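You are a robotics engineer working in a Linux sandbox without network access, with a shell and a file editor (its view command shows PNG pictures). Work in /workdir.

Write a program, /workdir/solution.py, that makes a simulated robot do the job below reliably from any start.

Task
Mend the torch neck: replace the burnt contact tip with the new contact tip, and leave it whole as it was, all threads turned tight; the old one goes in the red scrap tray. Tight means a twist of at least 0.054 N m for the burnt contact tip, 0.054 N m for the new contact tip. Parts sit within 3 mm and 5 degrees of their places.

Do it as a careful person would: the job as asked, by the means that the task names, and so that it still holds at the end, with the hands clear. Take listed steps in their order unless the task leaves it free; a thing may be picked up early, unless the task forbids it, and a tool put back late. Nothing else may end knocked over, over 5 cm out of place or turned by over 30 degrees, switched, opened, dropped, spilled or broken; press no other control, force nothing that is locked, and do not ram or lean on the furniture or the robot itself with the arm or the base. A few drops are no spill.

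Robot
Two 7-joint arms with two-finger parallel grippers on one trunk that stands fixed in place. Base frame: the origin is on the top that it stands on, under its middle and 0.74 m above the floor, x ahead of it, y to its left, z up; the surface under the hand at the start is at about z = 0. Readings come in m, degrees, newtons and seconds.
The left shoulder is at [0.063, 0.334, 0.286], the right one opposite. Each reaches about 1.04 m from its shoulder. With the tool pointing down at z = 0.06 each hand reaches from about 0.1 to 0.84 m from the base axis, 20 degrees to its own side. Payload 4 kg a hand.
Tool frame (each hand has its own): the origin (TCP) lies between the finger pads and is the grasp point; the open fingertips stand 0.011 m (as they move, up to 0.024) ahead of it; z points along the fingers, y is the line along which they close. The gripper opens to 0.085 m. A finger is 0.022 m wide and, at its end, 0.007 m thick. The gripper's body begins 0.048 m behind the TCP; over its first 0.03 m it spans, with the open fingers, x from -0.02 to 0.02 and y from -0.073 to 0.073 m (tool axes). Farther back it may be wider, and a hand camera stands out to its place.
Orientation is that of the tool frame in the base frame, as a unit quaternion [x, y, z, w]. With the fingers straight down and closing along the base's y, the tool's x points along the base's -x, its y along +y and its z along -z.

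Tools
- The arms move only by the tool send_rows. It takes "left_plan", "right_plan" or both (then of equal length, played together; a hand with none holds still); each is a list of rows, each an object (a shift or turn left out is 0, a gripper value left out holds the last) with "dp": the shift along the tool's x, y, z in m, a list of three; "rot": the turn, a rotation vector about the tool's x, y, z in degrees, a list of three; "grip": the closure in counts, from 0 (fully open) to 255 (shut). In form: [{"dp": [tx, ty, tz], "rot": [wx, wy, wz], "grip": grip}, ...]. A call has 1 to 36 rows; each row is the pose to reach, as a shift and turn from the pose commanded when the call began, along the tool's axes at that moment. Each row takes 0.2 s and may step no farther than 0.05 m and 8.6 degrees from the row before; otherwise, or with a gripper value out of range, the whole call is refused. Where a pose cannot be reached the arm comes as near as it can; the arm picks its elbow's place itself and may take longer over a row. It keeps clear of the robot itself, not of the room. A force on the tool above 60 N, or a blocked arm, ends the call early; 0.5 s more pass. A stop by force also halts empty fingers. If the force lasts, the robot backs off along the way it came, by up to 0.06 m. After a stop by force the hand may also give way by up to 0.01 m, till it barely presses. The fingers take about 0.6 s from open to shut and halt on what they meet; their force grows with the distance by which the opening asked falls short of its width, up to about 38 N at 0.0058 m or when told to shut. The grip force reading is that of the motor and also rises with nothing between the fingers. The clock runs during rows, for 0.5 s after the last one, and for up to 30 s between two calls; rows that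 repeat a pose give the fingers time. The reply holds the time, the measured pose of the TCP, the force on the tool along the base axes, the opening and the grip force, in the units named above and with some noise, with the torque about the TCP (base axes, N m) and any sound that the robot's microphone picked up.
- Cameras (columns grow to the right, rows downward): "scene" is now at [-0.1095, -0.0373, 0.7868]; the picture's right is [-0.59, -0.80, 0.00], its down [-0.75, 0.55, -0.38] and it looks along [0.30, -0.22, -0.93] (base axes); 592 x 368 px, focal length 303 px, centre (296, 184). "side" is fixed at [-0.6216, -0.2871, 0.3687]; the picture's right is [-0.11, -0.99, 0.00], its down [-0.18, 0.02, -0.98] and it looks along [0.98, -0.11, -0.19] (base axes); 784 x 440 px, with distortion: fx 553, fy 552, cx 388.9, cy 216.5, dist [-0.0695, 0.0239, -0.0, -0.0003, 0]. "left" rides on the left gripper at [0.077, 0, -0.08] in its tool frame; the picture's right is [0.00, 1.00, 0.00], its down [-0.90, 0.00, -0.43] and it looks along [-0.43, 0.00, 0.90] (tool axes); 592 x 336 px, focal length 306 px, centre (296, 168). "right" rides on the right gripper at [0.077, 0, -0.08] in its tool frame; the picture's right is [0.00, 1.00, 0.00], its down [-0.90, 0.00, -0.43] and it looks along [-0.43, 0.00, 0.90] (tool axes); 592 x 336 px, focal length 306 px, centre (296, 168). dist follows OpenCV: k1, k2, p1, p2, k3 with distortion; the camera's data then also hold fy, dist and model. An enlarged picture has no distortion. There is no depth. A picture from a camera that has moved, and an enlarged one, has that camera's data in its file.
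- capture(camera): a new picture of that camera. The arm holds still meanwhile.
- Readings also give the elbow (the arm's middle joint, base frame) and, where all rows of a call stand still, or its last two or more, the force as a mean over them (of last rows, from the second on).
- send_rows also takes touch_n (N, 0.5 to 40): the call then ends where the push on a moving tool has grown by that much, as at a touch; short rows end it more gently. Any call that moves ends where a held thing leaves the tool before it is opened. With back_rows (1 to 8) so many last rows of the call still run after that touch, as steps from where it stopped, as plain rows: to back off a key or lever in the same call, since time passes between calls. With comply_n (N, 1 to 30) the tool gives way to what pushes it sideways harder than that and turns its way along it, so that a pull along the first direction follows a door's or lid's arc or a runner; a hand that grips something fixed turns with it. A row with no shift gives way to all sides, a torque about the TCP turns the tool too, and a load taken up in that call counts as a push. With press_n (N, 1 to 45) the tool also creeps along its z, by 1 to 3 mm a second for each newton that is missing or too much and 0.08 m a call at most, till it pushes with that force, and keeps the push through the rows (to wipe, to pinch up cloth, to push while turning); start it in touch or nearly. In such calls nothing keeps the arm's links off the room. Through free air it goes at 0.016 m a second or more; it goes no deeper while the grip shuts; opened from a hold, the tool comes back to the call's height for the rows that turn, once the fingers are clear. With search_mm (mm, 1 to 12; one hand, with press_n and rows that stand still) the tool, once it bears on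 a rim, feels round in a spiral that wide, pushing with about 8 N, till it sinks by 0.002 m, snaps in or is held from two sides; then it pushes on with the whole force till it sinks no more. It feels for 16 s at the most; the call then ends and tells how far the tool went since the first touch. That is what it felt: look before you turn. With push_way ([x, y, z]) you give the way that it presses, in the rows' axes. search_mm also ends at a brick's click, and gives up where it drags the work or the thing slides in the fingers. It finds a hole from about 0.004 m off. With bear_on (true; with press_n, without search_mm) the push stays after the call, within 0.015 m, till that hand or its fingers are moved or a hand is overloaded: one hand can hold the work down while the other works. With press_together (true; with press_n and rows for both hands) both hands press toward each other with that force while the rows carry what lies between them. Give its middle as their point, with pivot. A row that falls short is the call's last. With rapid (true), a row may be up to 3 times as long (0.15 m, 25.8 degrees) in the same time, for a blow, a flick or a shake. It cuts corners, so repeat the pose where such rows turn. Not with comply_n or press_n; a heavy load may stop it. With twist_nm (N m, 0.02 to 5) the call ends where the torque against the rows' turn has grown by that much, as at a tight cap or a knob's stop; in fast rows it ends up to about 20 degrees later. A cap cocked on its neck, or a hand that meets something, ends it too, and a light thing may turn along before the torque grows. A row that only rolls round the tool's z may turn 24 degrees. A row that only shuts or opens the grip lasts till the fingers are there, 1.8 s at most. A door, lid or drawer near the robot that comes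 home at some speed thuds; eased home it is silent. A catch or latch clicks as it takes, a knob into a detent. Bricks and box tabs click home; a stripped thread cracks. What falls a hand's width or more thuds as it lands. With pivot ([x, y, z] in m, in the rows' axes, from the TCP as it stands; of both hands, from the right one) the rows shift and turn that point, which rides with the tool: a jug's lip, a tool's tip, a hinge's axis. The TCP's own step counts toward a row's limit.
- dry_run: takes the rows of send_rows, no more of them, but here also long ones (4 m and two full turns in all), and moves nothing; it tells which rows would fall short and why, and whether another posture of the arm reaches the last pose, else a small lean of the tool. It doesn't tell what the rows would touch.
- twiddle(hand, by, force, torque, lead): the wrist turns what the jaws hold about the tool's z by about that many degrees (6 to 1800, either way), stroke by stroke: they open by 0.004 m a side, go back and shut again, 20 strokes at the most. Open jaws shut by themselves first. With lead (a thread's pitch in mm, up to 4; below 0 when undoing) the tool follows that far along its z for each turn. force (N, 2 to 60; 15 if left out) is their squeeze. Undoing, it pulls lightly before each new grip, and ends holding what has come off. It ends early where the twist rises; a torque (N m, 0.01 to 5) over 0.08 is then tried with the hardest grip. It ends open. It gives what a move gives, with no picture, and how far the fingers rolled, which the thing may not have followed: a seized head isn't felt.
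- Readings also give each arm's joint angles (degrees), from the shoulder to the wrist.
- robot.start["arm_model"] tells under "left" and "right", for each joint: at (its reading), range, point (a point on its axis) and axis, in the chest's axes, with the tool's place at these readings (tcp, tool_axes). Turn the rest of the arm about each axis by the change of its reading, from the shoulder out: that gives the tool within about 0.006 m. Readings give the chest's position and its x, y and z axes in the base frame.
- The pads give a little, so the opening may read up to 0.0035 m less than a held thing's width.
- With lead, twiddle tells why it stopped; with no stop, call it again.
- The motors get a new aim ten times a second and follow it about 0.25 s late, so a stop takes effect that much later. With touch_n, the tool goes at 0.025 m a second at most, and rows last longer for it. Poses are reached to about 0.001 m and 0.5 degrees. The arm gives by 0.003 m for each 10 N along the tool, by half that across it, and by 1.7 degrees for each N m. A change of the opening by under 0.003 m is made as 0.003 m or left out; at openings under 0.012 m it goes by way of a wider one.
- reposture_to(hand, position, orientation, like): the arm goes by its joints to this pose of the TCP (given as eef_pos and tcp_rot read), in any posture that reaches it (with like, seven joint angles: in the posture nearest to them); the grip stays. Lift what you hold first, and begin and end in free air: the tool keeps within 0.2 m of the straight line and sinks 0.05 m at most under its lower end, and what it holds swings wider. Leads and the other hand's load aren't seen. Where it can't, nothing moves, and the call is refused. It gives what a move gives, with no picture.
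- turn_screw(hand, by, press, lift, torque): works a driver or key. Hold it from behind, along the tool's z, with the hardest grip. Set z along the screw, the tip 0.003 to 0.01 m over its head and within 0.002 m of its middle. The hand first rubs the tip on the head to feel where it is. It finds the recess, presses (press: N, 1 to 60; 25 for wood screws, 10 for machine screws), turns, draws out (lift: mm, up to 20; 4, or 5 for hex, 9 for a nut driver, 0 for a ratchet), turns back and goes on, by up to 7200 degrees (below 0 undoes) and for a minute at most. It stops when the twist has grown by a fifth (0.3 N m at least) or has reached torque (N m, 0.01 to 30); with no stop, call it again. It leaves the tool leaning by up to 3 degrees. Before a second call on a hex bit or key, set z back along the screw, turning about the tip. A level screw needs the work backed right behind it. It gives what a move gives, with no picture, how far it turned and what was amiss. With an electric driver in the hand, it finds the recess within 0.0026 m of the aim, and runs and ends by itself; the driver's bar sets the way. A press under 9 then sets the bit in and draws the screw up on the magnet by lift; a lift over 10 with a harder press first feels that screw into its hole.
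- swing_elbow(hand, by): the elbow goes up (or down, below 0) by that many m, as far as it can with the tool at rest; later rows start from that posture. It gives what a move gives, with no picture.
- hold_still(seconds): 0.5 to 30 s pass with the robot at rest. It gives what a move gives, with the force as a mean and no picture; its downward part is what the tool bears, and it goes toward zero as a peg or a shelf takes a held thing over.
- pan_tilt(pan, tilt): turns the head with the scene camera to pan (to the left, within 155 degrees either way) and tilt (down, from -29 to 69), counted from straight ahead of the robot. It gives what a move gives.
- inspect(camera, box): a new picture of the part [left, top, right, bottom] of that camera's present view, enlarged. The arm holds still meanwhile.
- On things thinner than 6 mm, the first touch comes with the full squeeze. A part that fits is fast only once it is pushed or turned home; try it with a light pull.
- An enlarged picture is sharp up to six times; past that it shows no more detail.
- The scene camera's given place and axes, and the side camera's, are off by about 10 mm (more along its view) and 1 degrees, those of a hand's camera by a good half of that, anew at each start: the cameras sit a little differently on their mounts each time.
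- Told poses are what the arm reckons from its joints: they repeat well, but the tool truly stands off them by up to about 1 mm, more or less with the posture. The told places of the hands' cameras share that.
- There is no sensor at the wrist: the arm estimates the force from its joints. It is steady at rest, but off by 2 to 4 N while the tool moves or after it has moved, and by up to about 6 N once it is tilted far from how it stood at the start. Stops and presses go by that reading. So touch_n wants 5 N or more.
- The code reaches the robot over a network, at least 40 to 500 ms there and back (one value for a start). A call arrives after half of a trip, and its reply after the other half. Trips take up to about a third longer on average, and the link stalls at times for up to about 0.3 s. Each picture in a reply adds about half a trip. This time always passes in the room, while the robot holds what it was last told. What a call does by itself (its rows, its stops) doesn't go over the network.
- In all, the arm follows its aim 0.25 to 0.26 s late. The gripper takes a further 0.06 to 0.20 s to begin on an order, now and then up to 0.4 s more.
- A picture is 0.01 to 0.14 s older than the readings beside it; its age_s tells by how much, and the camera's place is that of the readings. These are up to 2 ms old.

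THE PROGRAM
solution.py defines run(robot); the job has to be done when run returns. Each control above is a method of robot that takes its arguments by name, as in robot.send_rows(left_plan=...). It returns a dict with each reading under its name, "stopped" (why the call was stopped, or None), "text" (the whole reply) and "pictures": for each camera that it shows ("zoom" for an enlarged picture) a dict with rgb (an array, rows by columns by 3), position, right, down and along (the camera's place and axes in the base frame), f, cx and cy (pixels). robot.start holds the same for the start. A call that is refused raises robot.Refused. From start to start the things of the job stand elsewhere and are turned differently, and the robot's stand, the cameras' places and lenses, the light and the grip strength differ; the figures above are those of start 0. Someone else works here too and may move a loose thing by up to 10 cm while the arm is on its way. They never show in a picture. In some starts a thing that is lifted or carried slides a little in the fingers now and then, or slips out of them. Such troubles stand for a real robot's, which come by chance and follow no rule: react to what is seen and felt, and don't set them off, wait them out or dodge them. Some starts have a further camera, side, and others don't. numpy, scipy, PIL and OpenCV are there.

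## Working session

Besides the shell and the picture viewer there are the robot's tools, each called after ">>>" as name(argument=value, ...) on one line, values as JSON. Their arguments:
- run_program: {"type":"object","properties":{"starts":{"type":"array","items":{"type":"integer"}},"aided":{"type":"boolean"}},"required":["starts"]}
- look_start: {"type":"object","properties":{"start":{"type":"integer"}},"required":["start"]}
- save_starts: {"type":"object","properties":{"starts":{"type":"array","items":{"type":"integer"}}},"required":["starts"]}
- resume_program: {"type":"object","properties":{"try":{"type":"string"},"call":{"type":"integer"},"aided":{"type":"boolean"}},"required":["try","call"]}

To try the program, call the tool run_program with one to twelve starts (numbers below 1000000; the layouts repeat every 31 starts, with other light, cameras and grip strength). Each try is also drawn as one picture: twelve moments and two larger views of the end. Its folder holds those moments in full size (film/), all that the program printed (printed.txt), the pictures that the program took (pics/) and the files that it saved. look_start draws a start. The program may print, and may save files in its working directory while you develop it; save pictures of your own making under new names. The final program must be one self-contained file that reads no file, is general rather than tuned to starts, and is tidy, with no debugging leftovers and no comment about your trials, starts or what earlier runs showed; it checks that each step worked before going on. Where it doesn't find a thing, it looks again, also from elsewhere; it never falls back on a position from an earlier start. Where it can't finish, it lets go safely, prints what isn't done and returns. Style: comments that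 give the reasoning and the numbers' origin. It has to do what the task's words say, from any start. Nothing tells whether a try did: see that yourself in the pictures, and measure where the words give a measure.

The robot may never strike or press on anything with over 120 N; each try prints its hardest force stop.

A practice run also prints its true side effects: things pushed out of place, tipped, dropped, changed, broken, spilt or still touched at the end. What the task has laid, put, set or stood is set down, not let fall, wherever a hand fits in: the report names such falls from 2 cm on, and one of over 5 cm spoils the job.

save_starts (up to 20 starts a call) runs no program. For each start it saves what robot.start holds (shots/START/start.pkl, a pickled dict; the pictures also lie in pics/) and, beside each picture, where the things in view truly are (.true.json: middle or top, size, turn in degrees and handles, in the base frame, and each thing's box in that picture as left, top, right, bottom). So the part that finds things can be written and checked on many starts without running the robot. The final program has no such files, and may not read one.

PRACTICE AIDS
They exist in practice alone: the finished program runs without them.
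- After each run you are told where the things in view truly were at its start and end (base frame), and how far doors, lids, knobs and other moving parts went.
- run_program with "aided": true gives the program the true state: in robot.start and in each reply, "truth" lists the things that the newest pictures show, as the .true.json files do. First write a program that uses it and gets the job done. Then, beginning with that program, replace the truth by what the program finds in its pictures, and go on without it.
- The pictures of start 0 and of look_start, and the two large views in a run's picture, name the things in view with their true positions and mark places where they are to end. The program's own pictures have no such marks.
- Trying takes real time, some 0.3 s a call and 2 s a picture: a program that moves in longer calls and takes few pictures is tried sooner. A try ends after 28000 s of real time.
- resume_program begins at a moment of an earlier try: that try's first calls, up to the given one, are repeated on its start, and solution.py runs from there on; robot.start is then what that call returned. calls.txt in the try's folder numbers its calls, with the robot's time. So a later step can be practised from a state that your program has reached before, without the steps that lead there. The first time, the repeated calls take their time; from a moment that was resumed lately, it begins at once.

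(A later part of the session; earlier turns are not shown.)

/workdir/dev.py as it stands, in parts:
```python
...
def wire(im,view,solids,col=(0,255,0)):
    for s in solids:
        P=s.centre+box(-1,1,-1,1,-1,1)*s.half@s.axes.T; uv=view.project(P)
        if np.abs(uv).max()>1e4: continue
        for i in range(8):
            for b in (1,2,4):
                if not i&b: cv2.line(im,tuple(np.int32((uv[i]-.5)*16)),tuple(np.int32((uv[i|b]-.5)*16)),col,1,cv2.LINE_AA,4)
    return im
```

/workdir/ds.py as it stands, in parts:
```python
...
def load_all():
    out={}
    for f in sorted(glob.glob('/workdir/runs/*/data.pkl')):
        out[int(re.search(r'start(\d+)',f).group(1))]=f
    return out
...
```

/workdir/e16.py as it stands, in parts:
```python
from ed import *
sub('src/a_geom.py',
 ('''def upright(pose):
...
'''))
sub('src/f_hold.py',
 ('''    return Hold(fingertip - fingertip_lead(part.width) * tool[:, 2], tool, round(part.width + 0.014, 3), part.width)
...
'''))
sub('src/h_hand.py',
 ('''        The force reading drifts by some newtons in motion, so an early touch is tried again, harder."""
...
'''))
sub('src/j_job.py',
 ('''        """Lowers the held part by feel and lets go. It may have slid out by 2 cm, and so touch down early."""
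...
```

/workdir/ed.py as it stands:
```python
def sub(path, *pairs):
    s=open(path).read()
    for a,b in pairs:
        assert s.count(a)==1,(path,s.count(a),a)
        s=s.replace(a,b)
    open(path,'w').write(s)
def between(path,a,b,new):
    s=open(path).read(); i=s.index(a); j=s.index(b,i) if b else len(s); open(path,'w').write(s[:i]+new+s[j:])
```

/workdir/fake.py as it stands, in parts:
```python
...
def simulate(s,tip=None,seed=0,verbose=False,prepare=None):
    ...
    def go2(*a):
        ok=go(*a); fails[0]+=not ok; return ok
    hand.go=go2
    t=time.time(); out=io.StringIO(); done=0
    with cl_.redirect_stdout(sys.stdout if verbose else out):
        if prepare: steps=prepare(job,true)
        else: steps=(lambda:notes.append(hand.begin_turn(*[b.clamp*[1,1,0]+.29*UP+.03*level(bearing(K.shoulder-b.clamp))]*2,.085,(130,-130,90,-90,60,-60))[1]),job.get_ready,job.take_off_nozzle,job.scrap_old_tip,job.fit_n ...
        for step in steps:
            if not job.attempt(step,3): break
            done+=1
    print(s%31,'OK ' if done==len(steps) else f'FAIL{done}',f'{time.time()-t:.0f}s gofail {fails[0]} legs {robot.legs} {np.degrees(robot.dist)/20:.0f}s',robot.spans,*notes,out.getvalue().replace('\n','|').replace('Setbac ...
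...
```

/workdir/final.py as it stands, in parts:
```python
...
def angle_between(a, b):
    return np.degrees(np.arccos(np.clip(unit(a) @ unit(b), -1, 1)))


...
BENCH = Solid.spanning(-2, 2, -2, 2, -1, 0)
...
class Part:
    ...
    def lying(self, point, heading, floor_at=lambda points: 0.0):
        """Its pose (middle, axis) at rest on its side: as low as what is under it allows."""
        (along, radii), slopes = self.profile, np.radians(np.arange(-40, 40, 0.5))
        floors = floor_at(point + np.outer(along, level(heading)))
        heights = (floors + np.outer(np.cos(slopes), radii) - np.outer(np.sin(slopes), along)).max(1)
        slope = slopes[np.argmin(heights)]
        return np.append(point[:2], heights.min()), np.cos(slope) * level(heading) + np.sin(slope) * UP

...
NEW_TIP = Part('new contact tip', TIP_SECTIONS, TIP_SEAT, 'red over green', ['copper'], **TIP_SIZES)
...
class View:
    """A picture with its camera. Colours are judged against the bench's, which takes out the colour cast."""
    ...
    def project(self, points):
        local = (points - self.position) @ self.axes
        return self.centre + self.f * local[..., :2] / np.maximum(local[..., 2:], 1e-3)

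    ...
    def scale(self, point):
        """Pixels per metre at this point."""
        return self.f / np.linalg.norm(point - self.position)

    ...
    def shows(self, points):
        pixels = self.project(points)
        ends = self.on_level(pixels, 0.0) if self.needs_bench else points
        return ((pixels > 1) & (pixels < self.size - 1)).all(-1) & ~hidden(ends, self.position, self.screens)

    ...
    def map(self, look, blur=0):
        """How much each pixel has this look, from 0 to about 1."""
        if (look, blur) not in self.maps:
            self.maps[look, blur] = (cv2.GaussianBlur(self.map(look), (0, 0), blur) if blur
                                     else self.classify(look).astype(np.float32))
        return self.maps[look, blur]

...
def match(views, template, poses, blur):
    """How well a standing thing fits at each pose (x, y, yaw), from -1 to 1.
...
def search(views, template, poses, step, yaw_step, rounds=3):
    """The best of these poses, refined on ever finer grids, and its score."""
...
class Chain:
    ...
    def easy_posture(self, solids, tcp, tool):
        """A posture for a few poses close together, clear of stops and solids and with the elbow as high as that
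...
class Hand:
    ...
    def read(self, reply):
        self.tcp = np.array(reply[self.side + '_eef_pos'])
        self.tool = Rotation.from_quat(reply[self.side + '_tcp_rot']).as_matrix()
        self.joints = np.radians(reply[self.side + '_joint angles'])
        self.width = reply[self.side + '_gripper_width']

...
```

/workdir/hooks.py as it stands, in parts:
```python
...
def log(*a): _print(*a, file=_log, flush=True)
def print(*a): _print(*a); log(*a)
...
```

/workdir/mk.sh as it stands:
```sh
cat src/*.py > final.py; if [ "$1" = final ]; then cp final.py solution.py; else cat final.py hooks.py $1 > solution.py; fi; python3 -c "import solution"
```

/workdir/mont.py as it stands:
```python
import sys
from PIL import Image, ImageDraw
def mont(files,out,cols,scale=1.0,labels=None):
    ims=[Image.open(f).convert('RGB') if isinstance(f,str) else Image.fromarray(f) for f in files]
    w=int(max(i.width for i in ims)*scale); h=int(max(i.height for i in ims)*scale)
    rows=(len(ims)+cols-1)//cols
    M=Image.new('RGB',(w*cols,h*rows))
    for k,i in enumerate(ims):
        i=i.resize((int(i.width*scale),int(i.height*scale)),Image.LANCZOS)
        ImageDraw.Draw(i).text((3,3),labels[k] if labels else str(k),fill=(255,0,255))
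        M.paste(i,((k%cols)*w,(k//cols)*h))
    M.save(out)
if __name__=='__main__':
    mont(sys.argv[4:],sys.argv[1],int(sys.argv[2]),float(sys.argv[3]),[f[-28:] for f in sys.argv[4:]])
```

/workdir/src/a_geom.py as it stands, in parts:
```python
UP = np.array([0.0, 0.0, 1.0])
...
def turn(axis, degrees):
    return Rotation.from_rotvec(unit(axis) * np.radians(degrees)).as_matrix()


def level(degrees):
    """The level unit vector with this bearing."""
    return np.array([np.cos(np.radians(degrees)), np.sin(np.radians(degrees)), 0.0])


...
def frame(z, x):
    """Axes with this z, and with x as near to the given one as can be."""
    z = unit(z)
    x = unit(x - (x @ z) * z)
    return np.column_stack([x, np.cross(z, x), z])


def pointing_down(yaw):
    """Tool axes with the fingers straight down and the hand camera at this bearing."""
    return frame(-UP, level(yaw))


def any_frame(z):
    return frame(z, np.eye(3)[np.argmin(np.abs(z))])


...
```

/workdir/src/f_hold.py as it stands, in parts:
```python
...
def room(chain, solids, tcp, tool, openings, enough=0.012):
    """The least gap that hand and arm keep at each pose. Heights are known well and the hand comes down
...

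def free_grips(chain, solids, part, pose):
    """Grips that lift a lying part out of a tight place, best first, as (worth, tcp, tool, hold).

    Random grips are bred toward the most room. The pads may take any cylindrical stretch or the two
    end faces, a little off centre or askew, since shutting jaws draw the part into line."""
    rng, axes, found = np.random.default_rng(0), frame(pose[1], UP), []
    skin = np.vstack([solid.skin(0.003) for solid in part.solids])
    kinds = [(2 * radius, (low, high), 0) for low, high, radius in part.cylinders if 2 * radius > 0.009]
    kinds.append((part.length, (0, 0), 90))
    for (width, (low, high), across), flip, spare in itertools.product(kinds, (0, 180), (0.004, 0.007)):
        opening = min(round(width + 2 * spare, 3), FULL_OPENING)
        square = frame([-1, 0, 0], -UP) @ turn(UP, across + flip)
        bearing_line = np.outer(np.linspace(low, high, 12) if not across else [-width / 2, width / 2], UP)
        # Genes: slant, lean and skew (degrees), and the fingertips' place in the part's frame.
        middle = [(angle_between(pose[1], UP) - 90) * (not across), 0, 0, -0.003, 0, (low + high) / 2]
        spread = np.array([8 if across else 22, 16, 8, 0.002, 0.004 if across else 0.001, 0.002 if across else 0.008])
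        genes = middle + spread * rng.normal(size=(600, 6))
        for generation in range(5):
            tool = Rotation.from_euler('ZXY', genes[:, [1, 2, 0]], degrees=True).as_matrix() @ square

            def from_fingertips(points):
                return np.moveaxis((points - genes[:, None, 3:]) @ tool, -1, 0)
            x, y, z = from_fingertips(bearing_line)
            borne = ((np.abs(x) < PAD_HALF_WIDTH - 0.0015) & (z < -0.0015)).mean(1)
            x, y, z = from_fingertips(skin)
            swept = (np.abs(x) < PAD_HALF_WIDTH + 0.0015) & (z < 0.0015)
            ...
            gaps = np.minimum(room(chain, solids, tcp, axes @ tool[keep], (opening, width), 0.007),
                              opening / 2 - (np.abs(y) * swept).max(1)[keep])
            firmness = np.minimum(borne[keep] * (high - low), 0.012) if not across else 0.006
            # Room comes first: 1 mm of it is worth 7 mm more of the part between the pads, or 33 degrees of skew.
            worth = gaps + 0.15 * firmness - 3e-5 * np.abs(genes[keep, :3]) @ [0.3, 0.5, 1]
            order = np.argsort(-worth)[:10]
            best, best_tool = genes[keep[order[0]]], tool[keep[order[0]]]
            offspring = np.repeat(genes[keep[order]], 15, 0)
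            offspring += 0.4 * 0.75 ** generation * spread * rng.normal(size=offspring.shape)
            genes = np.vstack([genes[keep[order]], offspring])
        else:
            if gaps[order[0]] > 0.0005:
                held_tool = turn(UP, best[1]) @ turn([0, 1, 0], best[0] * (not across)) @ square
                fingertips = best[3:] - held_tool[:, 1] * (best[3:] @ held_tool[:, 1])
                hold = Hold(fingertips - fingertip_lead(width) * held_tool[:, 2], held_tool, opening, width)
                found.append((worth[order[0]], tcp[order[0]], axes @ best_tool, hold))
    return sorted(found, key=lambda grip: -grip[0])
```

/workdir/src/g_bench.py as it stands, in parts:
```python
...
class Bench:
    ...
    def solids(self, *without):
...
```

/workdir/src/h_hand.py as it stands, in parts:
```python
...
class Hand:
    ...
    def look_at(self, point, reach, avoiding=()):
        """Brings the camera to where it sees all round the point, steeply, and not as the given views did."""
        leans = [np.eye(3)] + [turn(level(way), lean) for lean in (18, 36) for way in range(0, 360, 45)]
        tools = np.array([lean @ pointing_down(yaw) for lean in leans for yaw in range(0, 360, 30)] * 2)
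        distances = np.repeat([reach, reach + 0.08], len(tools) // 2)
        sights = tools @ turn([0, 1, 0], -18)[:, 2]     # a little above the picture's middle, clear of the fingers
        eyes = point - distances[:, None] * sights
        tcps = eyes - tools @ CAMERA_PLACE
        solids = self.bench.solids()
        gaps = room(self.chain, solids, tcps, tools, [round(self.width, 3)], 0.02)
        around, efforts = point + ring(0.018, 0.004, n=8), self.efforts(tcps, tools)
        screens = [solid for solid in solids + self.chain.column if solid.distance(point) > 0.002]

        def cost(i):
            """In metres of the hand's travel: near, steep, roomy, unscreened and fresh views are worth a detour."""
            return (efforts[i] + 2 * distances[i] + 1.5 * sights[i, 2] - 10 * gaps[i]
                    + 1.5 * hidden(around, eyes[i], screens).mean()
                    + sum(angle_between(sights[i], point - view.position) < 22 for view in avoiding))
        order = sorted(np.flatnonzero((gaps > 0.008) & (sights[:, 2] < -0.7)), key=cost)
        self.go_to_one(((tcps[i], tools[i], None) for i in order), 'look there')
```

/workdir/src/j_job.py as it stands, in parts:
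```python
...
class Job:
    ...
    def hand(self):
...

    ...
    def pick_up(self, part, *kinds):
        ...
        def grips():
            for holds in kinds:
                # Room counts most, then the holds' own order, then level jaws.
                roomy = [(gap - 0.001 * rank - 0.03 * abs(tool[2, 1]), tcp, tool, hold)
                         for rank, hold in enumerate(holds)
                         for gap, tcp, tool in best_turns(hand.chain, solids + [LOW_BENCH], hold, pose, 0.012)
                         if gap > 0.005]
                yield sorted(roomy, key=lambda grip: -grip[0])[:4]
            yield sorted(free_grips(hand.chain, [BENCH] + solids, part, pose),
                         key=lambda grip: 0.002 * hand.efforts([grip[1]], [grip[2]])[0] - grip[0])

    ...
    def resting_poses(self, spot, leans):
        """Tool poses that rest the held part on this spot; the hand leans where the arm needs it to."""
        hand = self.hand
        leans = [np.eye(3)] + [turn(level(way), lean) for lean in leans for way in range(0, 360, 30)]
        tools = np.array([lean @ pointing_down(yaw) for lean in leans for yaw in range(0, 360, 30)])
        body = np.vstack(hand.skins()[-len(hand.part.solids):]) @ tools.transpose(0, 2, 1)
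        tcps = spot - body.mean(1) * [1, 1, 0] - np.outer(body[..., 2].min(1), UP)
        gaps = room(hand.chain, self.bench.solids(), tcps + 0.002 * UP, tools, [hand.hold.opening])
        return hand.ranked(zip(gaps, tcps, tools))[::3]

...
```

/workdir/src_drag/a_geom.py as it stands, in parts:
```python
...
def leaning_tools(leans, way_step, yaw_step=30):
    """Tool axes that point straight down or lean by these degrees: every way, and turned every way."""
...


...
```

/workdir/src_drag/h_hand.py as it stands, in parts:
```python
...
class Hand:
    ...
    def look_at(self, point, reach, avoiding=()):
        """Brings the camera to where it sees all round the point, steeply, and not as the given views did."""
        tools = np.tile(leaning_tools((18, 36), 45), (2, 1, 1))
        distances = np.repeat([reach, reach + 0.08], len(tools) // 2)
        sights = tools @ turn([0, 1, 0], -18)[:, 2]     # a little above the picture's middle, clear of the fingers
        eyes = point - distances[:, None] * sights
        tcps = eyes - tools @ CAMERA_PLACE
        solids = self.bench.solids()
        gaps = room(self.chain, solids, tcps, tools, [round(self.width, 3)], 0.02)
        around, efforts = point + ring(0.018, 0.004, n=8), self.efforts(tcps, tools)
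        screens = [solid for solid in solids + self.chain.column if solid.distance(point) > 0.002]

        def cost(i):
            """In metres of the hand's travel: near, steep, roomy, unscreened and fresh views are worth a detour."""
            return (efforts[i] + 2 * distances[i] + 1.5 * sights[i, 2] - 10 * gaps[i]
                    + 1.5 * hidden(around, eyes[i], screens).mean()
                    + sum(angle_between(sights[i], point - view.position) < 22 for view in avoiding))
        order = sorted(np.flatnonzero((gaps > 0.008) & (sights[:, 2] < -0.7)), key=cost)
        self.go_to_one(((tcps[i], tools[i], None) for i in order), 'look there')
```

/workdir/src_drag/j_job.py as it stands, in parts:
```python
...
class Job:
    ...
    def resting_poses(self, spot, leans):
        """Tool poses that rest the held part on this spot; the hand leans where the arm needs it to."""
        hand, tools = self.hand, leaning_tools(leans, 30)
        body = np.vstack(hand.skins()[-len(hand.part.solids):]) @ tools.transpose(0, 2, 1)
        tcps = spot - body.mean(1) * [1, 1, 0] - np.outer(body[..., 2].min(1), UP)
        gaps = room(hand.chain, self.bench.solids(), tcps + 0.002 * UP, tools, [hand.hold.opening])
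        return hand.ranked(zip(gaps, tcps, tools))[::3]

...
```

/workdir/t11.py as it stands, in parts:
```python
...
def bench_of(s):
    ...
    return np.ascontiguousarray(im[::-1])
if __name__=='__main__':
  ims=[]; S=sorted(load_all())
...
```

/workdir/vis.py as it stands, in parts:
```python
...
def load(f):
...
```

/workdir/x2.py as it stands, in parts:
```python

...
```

```bash
cd /workdir && export OMP_NUM_THREADS=1 OPENBLAS_NUM_THREADS=1; ls runs/071_start253 ; ls runs/071_start253/pics | grep -v json | awk -F_ '$1>200 && $1<460' | tr '\n' ' '; grep -n "" runs/071_start253/log.txt | sed -n '/\[200\]/,/\[232\]/p' | cut -c1-170 | head -50; python3 - <<'E'
import glob,cv2
from mont import mont
fs=[f for f in sorted(glob.glob('runs/071_start253/pics/*.png')) if 235<int(f.split('/')[-1].split('_')[0])<460][:20]
mont([cv2.resize(cv2.imread(f)[...,::-1],(320,190)) for f in fs],'o.png',4,1,[f.split('/')[-1] for f in fs])
E
```

```text
calls.txt
film
film.png
log.txt
pics
printed.txt
solution.py
views.pkl
229_zoom.png 236_zoom.png 249_left.png 252_left.png 254_zoom.png 256_scene.png 257_zoom.png 260_left.png 262_zoom.png 267_left.png 269_zoom.png 272_left.png 278_left.png 280_zoom.png 285_left.png 287_zoom.png 290_left.png 296_left.png 298_zoom.png 303_left.png 306_left.png 308_zoom.png 312_left.png 314_zoom.png 319_left.png 324_left.png 329_left.png 331_zoom.png 333_zoom.png 336_left.png 342_left.png 344_zoom.png 349_left.png 354_left.png 356_zoom.png 362_left.png 364_zoom.png 371_left.png 373_zoom.png 379_left.png 384_left.png 389_left.png 394_left.png 396_zoom.png 398_zoom.png 401_left.png 405_left.png 407_zoom.png 412_left.png 414_zoom.png 419_left.png 426_left.png 428_zoom.png 431_left.png 433_zoom.png 436_scene.png 437_zoom.png 440_left.png 442_zoom.png 447_left.png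 449_zoom.png 452_left.png 457_left.png 459_zoom.png 269:  [200] 508s send_ 4  [ 0.1462 -0.0698  0.1034] [ -0.   -0.1 179.9] w 0.0439 F [0.6, -0.6, 1.9] q [ 77  29  -1 110   1  40 102]
270:  [201] 515s send_ 30 {'touch_n': 8} [ 0.1462 -0.07    0.0435] [ -0.   -0.1 179.9] w 0.0439 F [1.2, 1.1, 1.7] q [ 77  36  -1 113   2  30 101]
271:  [202] 516s send_ 1  [ 0.1463 -0.0705  0.0439] [ -0.1  -0.1 179.9] w 0.0293 F [1.4, 0.9, 1.8] q [ 77  36  -1 113   2  30 101]
272:  [203] 517s send_ 1  [ 0.1464 -0.0708  0.0588] [ -0.   -0.1 179.9] w 0.0293 F [-0.3, 0.0, -0.4] q [ 77  35  -1 112   1  33 102]
273:  [204] 518s repos 0  [ 0.1426 -0.0683  0.0645] [  0.7  -0.5 178.5] w 0.0293 F [1.3, 0.7, -1.0] q [ 77  34  -2 112   3  34 100]
274:  [205] 520s repos 0  [ 0.08   -0.1235  0.1778] [  4.5   0.2 167.8] w 0.0 F [-1.2, 1.6, 4.3] q [ 85  30  -4  91   2  63 103] stopped (left hand): the held thing left 
275:![205] stopped (left hand): the held thing left the tool; the commanded pose is now the measured one
276:Setback: the nozzle slipped out of the fingers
277:> back_off
278:  [208] 524s send_ 1  [ 0.0814 -0.1225  0.1762] [  4.7   0.2 168.1] w 0.026 F [-0.1, 0.9, 2.2] q [ 85  30  -4  91   2  63 103]
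279:> refit_nozzle
280:> locate nozzle
281:> look_at
282:  [209] 526s repos 0  [ 0.0888 -0.1267  0.1286] [  0.3   0.2 150.2] w 0.026 F [-0.6, 1.5, 0.7] q [ 87  32   2  99  -1  50 125]
283:  [211] capture left
284:> look_at
285:  [212] 530s repos 0  [ 0.2071 -0.0279  0.2141] [ 12.6 -12.6 120. ] w 0.026 F [0.6, 1.0, 1.3] q [ 77  23  -3  98  17  70 153]
286:  [214] capture left
287:  [216] inspect left
288:   fit nozzle 1 [ 0.2248 -0.0336  0.0585] tilt 129.0 to -105 sup 0.12 moved [-0.4 -0.8  0. ] TRUE [0.363, 0.237, 0.015] 90
289:   fit nozzle 1 [ 0.2264 -0.0282  0.0552] tilt 50.5 to -107 sup 0.0 moved [0.2 0.7 0. ] TRUE [0.363, 0.237, 0.015] 90
290:   fit nozzle 1 [ 0.2252 -0.0323  0.0583] tilt 50.5 to -107 sup 0.0 moved [0.1 0.4 0. ] TRUE [0.363, 0.237, 0.015] 90
291:   fit nozzle 1 [ 0.2238 -0.0379  0.0583] tilt 50.5 to -107 sup 0.0 moved [-0.3 -1.3 -0. ] TRUE [0.363, 0.237, 0.015] 90
292:   fit nozzle 1 [ 0.226  -0.0276  0.0554] tilt 130.0 to 73 sup 0.0 moved [-0.2  1.3 -0. ] TRUE [0.363, 0.237, 0.015] 90
293:   fit nozzle 1 [ 0.2249 -0.033   0.0554] tilt 130.0 to 73 sup 0.0 moved [-0.2 -0.2 -0. ] TRUE [0.363, 0.237, 0.015] 90
294:   fit nozzle 1 [ 0.2239 -0.0371  0.0585] tilt 130.0 to 73 sup 0.0 moved [-0.2 -0.5 -0. ] TRUE [0.363, 0.237, 0.015] 90
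295:> scene_views
296:  [218] capture scene
297:  [219] inspect scene
298:> look_at
299:  [220] 540s repos 0  [ 0.2083 -0.2127  0.1415] [ -12.6   12.7 -149.8] w 0.026 F [0.6, 1.4, 1.8] q [ 67  39   2  86 -23  52  98]
300:  [222] capture left
301:  [224] inspect left
302:   fit nozzle 1 [ 0.2071 -0.2494  0.0183] tilt 85.5 to -177 sup 0.0 moved [ 0.3  0.2 -0. ] TRUE [0.363, 0.237, 0.015] 90
303:   fit nozzle 1 [ 0.2087 -0.2496  0.017 ] tilt 87.0 to -178 sup 0.01 moved [-2.1 -0.3  0. ] TRUE [0.363, 0.237, 0.015] 90
304:   fit nozzle 1 [ 0.2071 -0.2497  0.0178] tilt 86.0 to -177 sup 0.0 moved [ 0.3 -0.1 -0. ] TRUE [0.363, 0.237, 0.015] 90
305:   fit nozzle 1 [ 0.2053 -0.2489  0.0183] tilt 85.5 to -178 sup 0.0 moved [ 2.5  0.7 -0. ] TRUE [0.363, 0.237, 0.015] 90
306:   fit nozzle 1 [ 0.2129 -0.2495  0.0167] tilt 96.5 to 3 sup 0.0 moved [ 2.1 -0.1 -0. ] TRUE [0.363, 0.237, 0.015] 90
307:   fit nozzle 1 [ 0.2079 -0.2501  0.0168] tilt 97.5 to 2 sup 0.0 moved [ 1.1 -0.6 -0. ] TRUE [0.363, 0.237, 0.015] 90
308:   fit nozzle 1 [ 0.2053 -0.2502  0.0172] tilt 99.0 to 3 sup 0.0 moved [ 2.5 -0.5 -0. ] TRUE [0.363, 0.237, 0.015] 90
309:> look_at
310:  [225] 545s repos 0  [ 0.2096 -0.2088  0.1441] [ -11.8   12.6 -135.5] w 0.026 F [0.9, 0.3, 0.7] q [ 67  38   3  86 -23  53  84]
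311:  [226] 549s repos 0  [ 0.1738 -0.2449  0.1433] [-12.4  12.2 -87.5] w 0.026 F [-0.4, 0.2, 1.1] q [ 70  40   0  82 -20  52  28]
312:  [227] 550s repos 0  [ 0.157  -0.2626  0.1417] [-12.6  12.4 -90. ] w 0.026 F [-0.9, 0.9, 2.6] q [ 72  42  -1  79 -19  52  28]
313:  [229] capture left
314:  [231] inspect left
315:   fit nozzle 1 [ 0.1025 -0.3     0.0206] tilt 82.0 to -14 sup 0.04 moved [-1.2  1.   0. ] TRUE [0.363, 0.237, 0.015] 90
316:   fit nozzle 1 [ 0.1008 -0.2982  0.0183] tilt 85.5 to -14 sup 0.03 moved [ 1.   1.8 -0. ] TRUE [0.363, 0.237, 0.015] 90
317:   fit nozzle 1 [ 0.1027 -0.3006  0.0186] tilt 85.0 to -14 sup 0.04 moved [-1.   0.3  0. ] TRUE [0.363, 0.237, 0.015] 90
318:   fit nozzle 1 [ 0.1043 -0.301   0.0189] tilt 84.5 to -15 sup 0.02 moved [-3.3  1.   0. ] TRUE [0.363, 0.237, 0.015] 90
```

View /workdir/o.png

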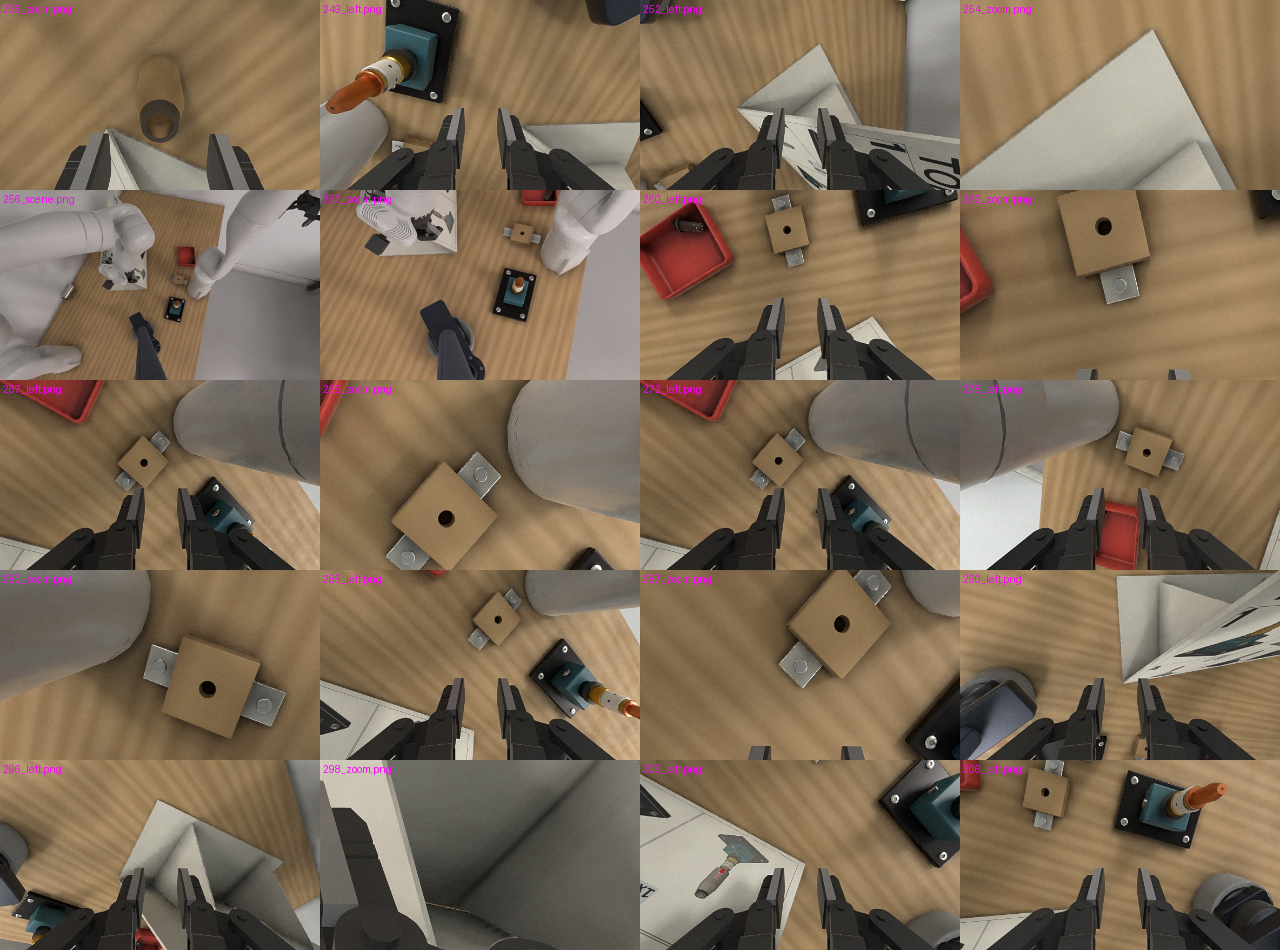

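```bash
cd /workdir && export OMP_NUM_THREADS=1 OPENBLAS_NUM_THREADS=1; cat > t56.py <<'E'
from t11 import *
import json
P=np.array([.363,.237,.015]); ims=[];lab=[]
for f in sorted(glob.glob('runs/071_start253/pics/*.json'),key=lambda f:int(f.split('/')[-1].split('_')[0])):
    n=int(f.split('/')[-1].split('_')[0])
    if n<240 or not ('left' in f or 'scene' in f): continue
    pic=json.load(open(f)); pic['rgb']=cv2.imread(f[:-4]+'png')[...,::-1]; v=View(pic,None)
    if v.shows(P) and len(ims)<8:
        c=v.project(P); r=int(.09*v.scale(P))
        ims.append(cv2.resize(cv2.getRectSubPix(np.ascontiguousarray(pic['rgb']),(2*r,2*r),tuple(map(float,c))),(300,300),interpolation=cv2.INTER_CUBIC)); lab.append(f.split('/')[-1][:-5])
mont(ims,'o.png',4,1,lab)
E
python3 t56.py; grep -h "nozzle slipped" runs/0[3-7]*/printed.txt | wc -l; ls -d runs/0[3-7]* | wc -l; grep -l "didn't find the nozzle" runs/*/printed.txt
```

```text
33
171
runs/029_start72/printed.txt
runs/030_start74/printed.txt
runs/030_start79/printed.txt
runs/044_start157/printed.txt
runs/044_start159/printed.txt
runs/044_start160/printed.txt
runs/045_start163/printed.txt
runs/046_start161/printed.txt
runs/046_start165/printed.txt
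runs/046_start166/printed.txt
runs/046_start168/printed.txt
runs/046_start169/printed.txt
runs/047_start172/printed.txt
runs/050_start41/printed.txt
runs/071_start253/printed.txt
```

View /workdir/o.png

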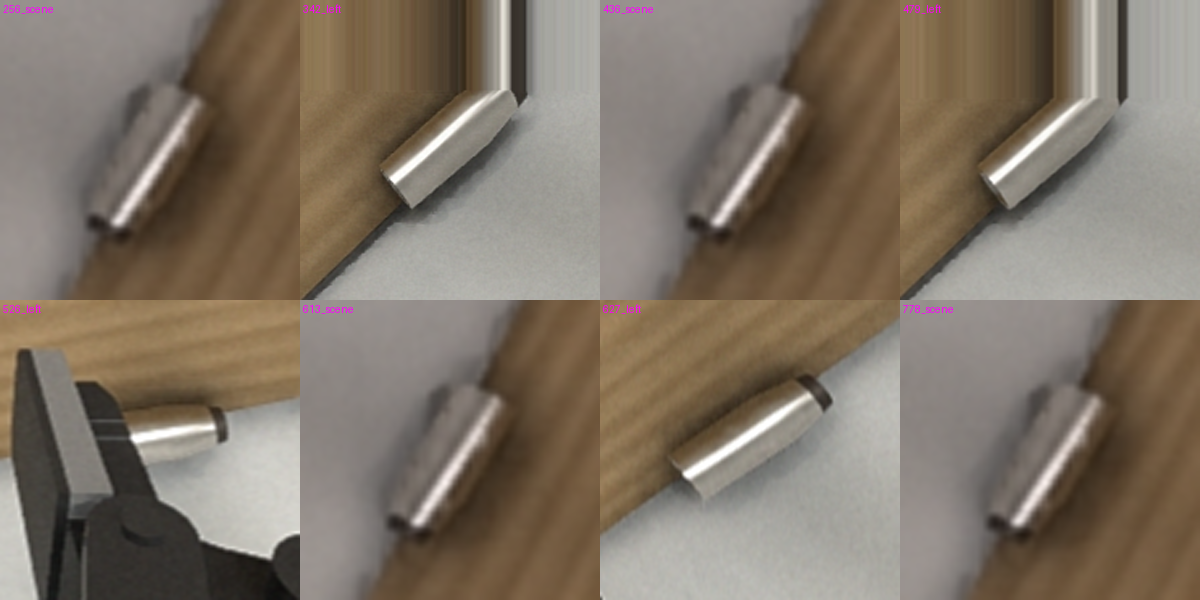

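```bash
cd /workdir && python3 - <<'E'
import glob,re,os
rows=[]
for D in sorted(glob.glob('runs/0[2-7]*')):
    f=D+'/log.txt'
    if not os.path.exists(f): 
        p=open(D+'/printed.txt').read() if os.path.exists(D+'/printed.txt') else ''
        if 'nozzle slipped' in p: rows.append((D[5:],'nolog',p.count('nozzle slipped'),'lost' if "find the nozzle" in p else 'ok'))
        continue
    L=open(f).read().split('\n')
    for i,l in enumerate(L):
        nat='nozzle slipped' in l and not any('DROP' in x for x in L[max(0,i-8):i]); forced=l.startswith('DROP nozzle')
        if not(nat or forced): continue
        last=[x for x in L[max(0,i-6):i] if re.match(r'\s+\[\d+\] \d+s',x)]
        at=re.search(r'\[\s*(-?[\d.]+)\s+(-?[\d.]+)\s+(-?[\d.]+)\s*\] \[',last[-1]) if last else None
        T=None; lost=False
        for x in L[i+1:i+2500]:
            if x.startswith(('DROP','DRILL','> take ')): break
            m=re.search(r'fit nozzle.*TRUE (\[.*\]) (\d+)',x)
            if m: T=m.groups()
            if "didn't find the nozzle" in x: lost=True
        rows.append((D[5:],'nat' if nat else 'forced',at and [round(float(a),2) for a in at.groups()],T,'LOST' if lost else ''))
for r in rows:
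    if r[1]!='forced': print(*r)
F=[r for r in rows if r[1]=='forced']; print(len(F),'forced; lost:',[(r[0],r[3]) for r in F if r[4]])
E
```

```text
029_start72 nat [0.1, -0.17, 0.13] ('[0.106, -0.225, 0.015]', '90') 
045_start157 nat [0.08, -0.08, 0.09] ('[0.352, -0.186, 0.015]', '90') 
045_start163 nat [0.07, -0.1, 0.12] ('[0.077, -0.088, 0.039]', '0') LOST
047_start172 nat [0.1, -0.14, 0.2] ('[0.164, -0.142, 0.03]', '64') LOST
050_start41 nat [0.24, -0.11, 0.1] ('[0.562, -0.107, -0.725]', '90') LOST
051_start191 nat [0.22, -0.19, 0.05] ('[0.22, -0.168, 0.015]', '90') 
051_start195 nat [0.07, -0.12, 0.19] ('[0.01, -0.07, 0.015]', '90') 
052_start209 nolog 1 ok
052_start210 nolog 1 ok
071_start253 nat [0.08, -0.12, 0.18] ('[0.363, 0.237, 0.015]', '90') LOST
44 forced; lost: [('030_start74', ('[0.506, -0.333, -0.725]', '90')), ('030_start79', ('[0.073, -0.001, 0.015]', '90')), ('044_start157', ('[0.027, -0.177, 0.115]', '6')), ('044_start159', ('[0.111, -0.152, 0.115]', '6')), ('044_start160', ('[0.028, -0.182, 0.115]', '5')), ('046_start161', ('[0.434, -0.387, -0.725]', '90')), ('046_start166', ('[0.213, 0.158, 0.015]', '90')), ('046_start168', ('[-0.205, -0.123, -0.725]', '90')), ('046_start169', ('[0.026, -0.206, 0.15]', '47'))]
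```

```bash
cd /workdir && export OMP_NUM_THREADS=1 OPENBLAS_NUM_THREADS=1; python3 - <<'E'
from ed import sub
sub('src/a_geom.py',("def any_frame(z):",'''def leaning_tools(leans, step):
    """Tool axes that point straight down or lean by these degrees, toward bearings a step apart, turned all round."""
    leans = [np.eye(3)] + [turn(level(way), lean) for lean in leans for way in range(0, 360, step)]
    return np.array([lean @ pointing_down(yaw) for lean in leans for yaw in range(0, 360, 30)])


def any_frame(z):'''))
sub('src/h_hand.py',('''        leans = [np.eye(3)] + [turn(level(way), lean) for lean in (18, 36) for way in range(0, 360, 45)]
        tools = np.array([lean @ pointing_down(yaw) for lean in leans for yaw in range(0, 360, 30)] * 2)
''','''        tools = np.tile(leaning_tools((18, 36), 45), (2, 1, 1))
'''))
sub('src/j_job.py',('''        hand = self.hand
        leans = [np.eye(3)] + [turn(level(way), lean) for lean in leans for way in range(0, 360, 30)]
        tools = np.array([lean @ pointing_down(yaw) for lean in leans for yaw in range(0, 360, 30)])
''','''        hand, tools = self.hand, leaning_tools(leans, 30)
'''),("free_grips(hand.chain, [BENCH] + solids, part, pose)","free_grips(hand.chain, [BENCH] + solids, part, pose, hand.rng)"))
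sub('src/f_hold.py',("def free_grips(chain, solids, part, pose):","def free_grips(chain, solids, part, pose, rng):"),
("    rng, axes, found = np.random.default_rng(0), frame(pose[1], UP), []\n","    axes, found = frame(pose[1], UP), []\n"))
E
sed -i 's/if not job.attempt(step,3): break/if not job.attempt(step,5): break/' fake.py; time timeout 560 python3 t50.py tip redo
```

```text
21 fail 14 {'pole': '6/6', 'leaf': '4/5', 'clamp': '1/3', 'arm': '1/2', 'arm+clamp': '1/2', 'arm+holder': '0/1', 'holder+arm': '1/1', 'pole+clamp': '0/1'}
[(14, 1, 'pole'), (16, 1, 'clamp'), (18, 1, 'pole'), (29, 1, 'holder+arm'), (14, 2, 'leaf'), (29, 2, 'arm'), (18, 3, 'pole'), (15, 4, 'leaf'), (23, 4, 'pole'), (15, 6, 'leaf'), (24, 6, 'leaf'), (15, 7, 'pole'), (27, 7, 'pole'), (29, 7, 'arm+clamp')]
real	2m26.732s
user	4m2.132s
sys	0m2.645s
```

```bash
cd /workdir && export OMP_NUM_THREADS=1 OPENBLAS_NUM_THREADS=1; cat > t57.py <<'E'
from t11 import *
from multiprocessing import Pool
import inspect,re
LAY={s%31:s for s in load_all()}
R=[r for r in pickle.load(open('mc_tip.pkl','rb')) if not r[3]]
R.append((28,99,'214',0,0,NEW_TIP.lying(np.array([.031,-.057,0]),-31)))
src=open('src/f_hold.py').read(); src=src[src.index('def free_grips'):]
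V={'base':[],
   'wide':[('size=(600, 6))','size=(4000, 6)) * rng.choice([1, 2], (4000, 1)) ** np.array([1, 1, 0, 0, 0, 0])'),('range(5)','range(8)'),('0.75 **','0.8 **')],
   'gen':[('range(5)','range(12)'),('0.4 * 0.75 **','0.6 * 0.85 **')],
   'both':[('size=(600, 6))','size=(2000, 6)) * rng.choice([1, 2], (2000, 1)) ** np.array([1, 1, 0, 0, 0, 0])'),('range(5)','range(12)'),('0.4 * 0.75 **','0.6 * 0.85 **')]}
F={}
for k,subs in V.items():
    s=src
    for a,b in subs: assert a in s,a; s=s.replace(a,b)
    g=dict(globals()); exec(s,g); F[k]=g['free_grips']
def one(r):
    L,k,near,ok,txt,pose=r
    K,b=bench_of(LAY[L]); S=[BENCH]+b.solids(NEW_TIP); out=f'{L},{k} {near:11}'
    for n,f in F.items():
        t=time.time(); G=f(K,S,NEW_TIP,pose,np.random.default_rng(1)); t=time.time()-t
        G=[(room(K,S,tcp[None],tool[None],(h.opening,h.width))[0],tool,h) for w,tcp,tool,h in G if K.easy_posture(S,tcp[None],tool[None]) is not None]
        out+=f' | {n} {t:.0f}s {len(G)}'
        if G: g,tool,h=max(G,key=lambda x:x[0]); out+=f' {g*1e3:.1f} w{h.width*1e3:.0f} l{angle_between(-tool[:,2],UP):.0f}'
    return out
if __name__=='__main__':
    with Pool(2) as p: print('\n'.join(p.map(one,R)))
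E
time python3 t57.py
```

```text
21,0 arm         | base 2s 1 0.7 w42 l29 | wide 7s 1 1.6 w42 l24 | gen 5s 1 1.6 w42 l26 | both 3s 1 1.5 w42 l27
14,1 pole        | base 1s 0 | wide 4s 0 | gen 3s 0 | both 4s 0
16,1 clamp       | base 2s 2 1.4 w42 l9 | wide 4s 3 1.9 w42 l7 | gen 4s 2 2.3 w42 l10 | both 4s 4 2.2 w42 l10
18,1 pole        | base 2s 0 | wide 5s 0 | gen 3s 0 | both 5s 0
20,1 arm+holder  | base 1s 0 | wide 3s 0 | gen 3s 2 1.7 w12 l24 | both 6s 2 0.9 w12 l29
29,1 holder+arm  | base 2s 0 | wide 4s 1 0.5 w18 l22 | gen 5s 3 1.1 w12 l25 | both 4s 4 1.1 w12 l25
9,2 clamp       | base 2s 0 | wide 4s 1 3.1 w18 l21 | gen 3s 2 2.1 w18 l22 | both 4s 1 0.8 w12 l26
14,2 leaf        | base 1s 0 | wide 5s 0 | gen 3s 1 2.2 w18 l21 | both 4s 0
16,2 clamp       | base 2s 2 2.9 w18 l22 | wide 4s 2 3.7 w18 l24 | gen 3s 2 4.1 w18 l25 | both 4s 2 3.2 w18 l24
29,2 arm         | base 1s 0 | wide 3s 0 | gen 3s 0 | both 3s 0
14,3 leaf        | base 1s 2 2.0 w42 l9 | wide 4s 3 2.2 w42 l8 | gen 3s 4 2.3 w42 l9 | both 4s 2 2.0 w42 l9
18,3 pole        | base 1s 0 | wide 3s 0 | gen 3s 0 | both 4s 0
15,4 leaf        | base 1s 0 | wide 4s 0 | gen 3s 0 | both 3s 0
23,4 pole        | base 1s 0 | wide 3s 0 | gen 3s 0 | both 3s 0
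20,5 arm+clamp   | base 1s 0 | wide 4s 2 1.2 w12 l19 | gen 3s 2 1.3 w12 l19 | both 4s 1 2.1 w12 l20
27,5 pole+clamp  | base 1s 1 1.9 w18 l23 | wide 4s 3 3.0 w18 l25 | gen 3s 1 3.1 w18 l26 | both 4s 1 2.3 w18 l20
15,6 leaf        | base 1s 0 | wide 4s 0 | gen 3s 0 | both 4s 0
24,6 leaf        | base 1s 3 1.9 w42 l39 | wide 3s 4 4.2 w42 l46 | gen 3s 4 4.2 w42 l44 | both 3s 4 4.8 w42 l49
15,7 pole        | base 1s 0 | wide 4s 0 | gen 3s 0 | both 4s 0
27,7 pole        | base 2s 6 5.7 w12 l15 | wide 5s 6 7.3 w12 l18 | gen 4s 6 6.5 w12 l16 | both 5s 6 6.4 w12 l14
29,7 arm+clamp   | base 1s 0 | wide 4s 0 | gen 3s 0 | both 3s 0
28,99 214         | base 1s 1 1.2 w12 l16 | wide 4s 1 1.8 w12 l15 | gen 4s 2 1.5 w12 l15 | both 4s 0
real	2m33.886s
user	4m1.693s
sys	0m8.305s
```

```bash
cd /workdir && export OMP_NUM_THREADS=1 OPENBLAS_NUM_THREADS=1; python3 - <<'E'
from ed import sub
sub('src/f_hold.py',("for generation in range(5):","for generation in range(12):"),("0.4 * 0.75 ** generation","0.6 * 0.85 ** generation"))
E
time timeout 570 python3 t50.py tip redo
```

```text
21 fail 10 {'pole': '6/6', 'leaf': '1/5', 'clamp': '1/3', 'arm': '1/2', 'arm+clamp': '1/2', 'arm+holder': '0/1', 'holder+arm': '0/1', 'pole+clamp': '0/1'}
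[(14, 1, 'pole'), (16, 1, 'clamp'), (18, 1, 'pole'), (29, 2, 'arm'), (18, 3, 'pole'), (15, 4, 'leaf'), (23, 4, 'pole'), (15, 7, 'pole'), (27, 7, 'pole'), (29, 7, 'arm+clamp')]
real	3m5.115s
user	5m22.061s
sys	0m2.683s
```

```bash
cd /workdir && export OMP_NUM_THREADS=1 OPENBLAS_NUM_THREADS=1; (python3 fake.py even > f0.txt &  python3 fake.py odd > f1.txt; wait); cat f0.txt f1.txt | sort -n | awk '{printf "%s:%s:%s:g%s ", $1,$2,$3,$5}'; echo; grep -h "|" f0.txt f1.txt | cut -c1-250; sh mk.sh
```

```text
0:OK:24s:g0 1:OK:13s:g0 2:OK:26s:g0 3:OK:26s:g0 4:OK:15s:g0 5:OK:24s:g0 6:OK:16s:g0 7:OK:26s:g0 8:OK:22s:g0 9:OK:15s:g0 10:OK:13s:g0 11:OK:4s:g0 12:OK:16s:g0 13:OK:13s:g0 14:OK:49s:g5 15:OK:26s:g0 16:OK:25s:g2 17:OK:18s:g0 18:OK:14s:g0 19:OK:16s:g1 20:OK:19s:g0 21:OK:18s:g0 22:OK:16s:g0 23:OK:16s:g0 24:OK:18s:g0 25:OK:17s:g0 27:OK:13s:g0 28:OK:10s:g0 29:OK:18s:g0 30:OK:12s:g0 
```

```bash
cd /workdir && sh mk.sh x2.py
```

```text
(no output)
```

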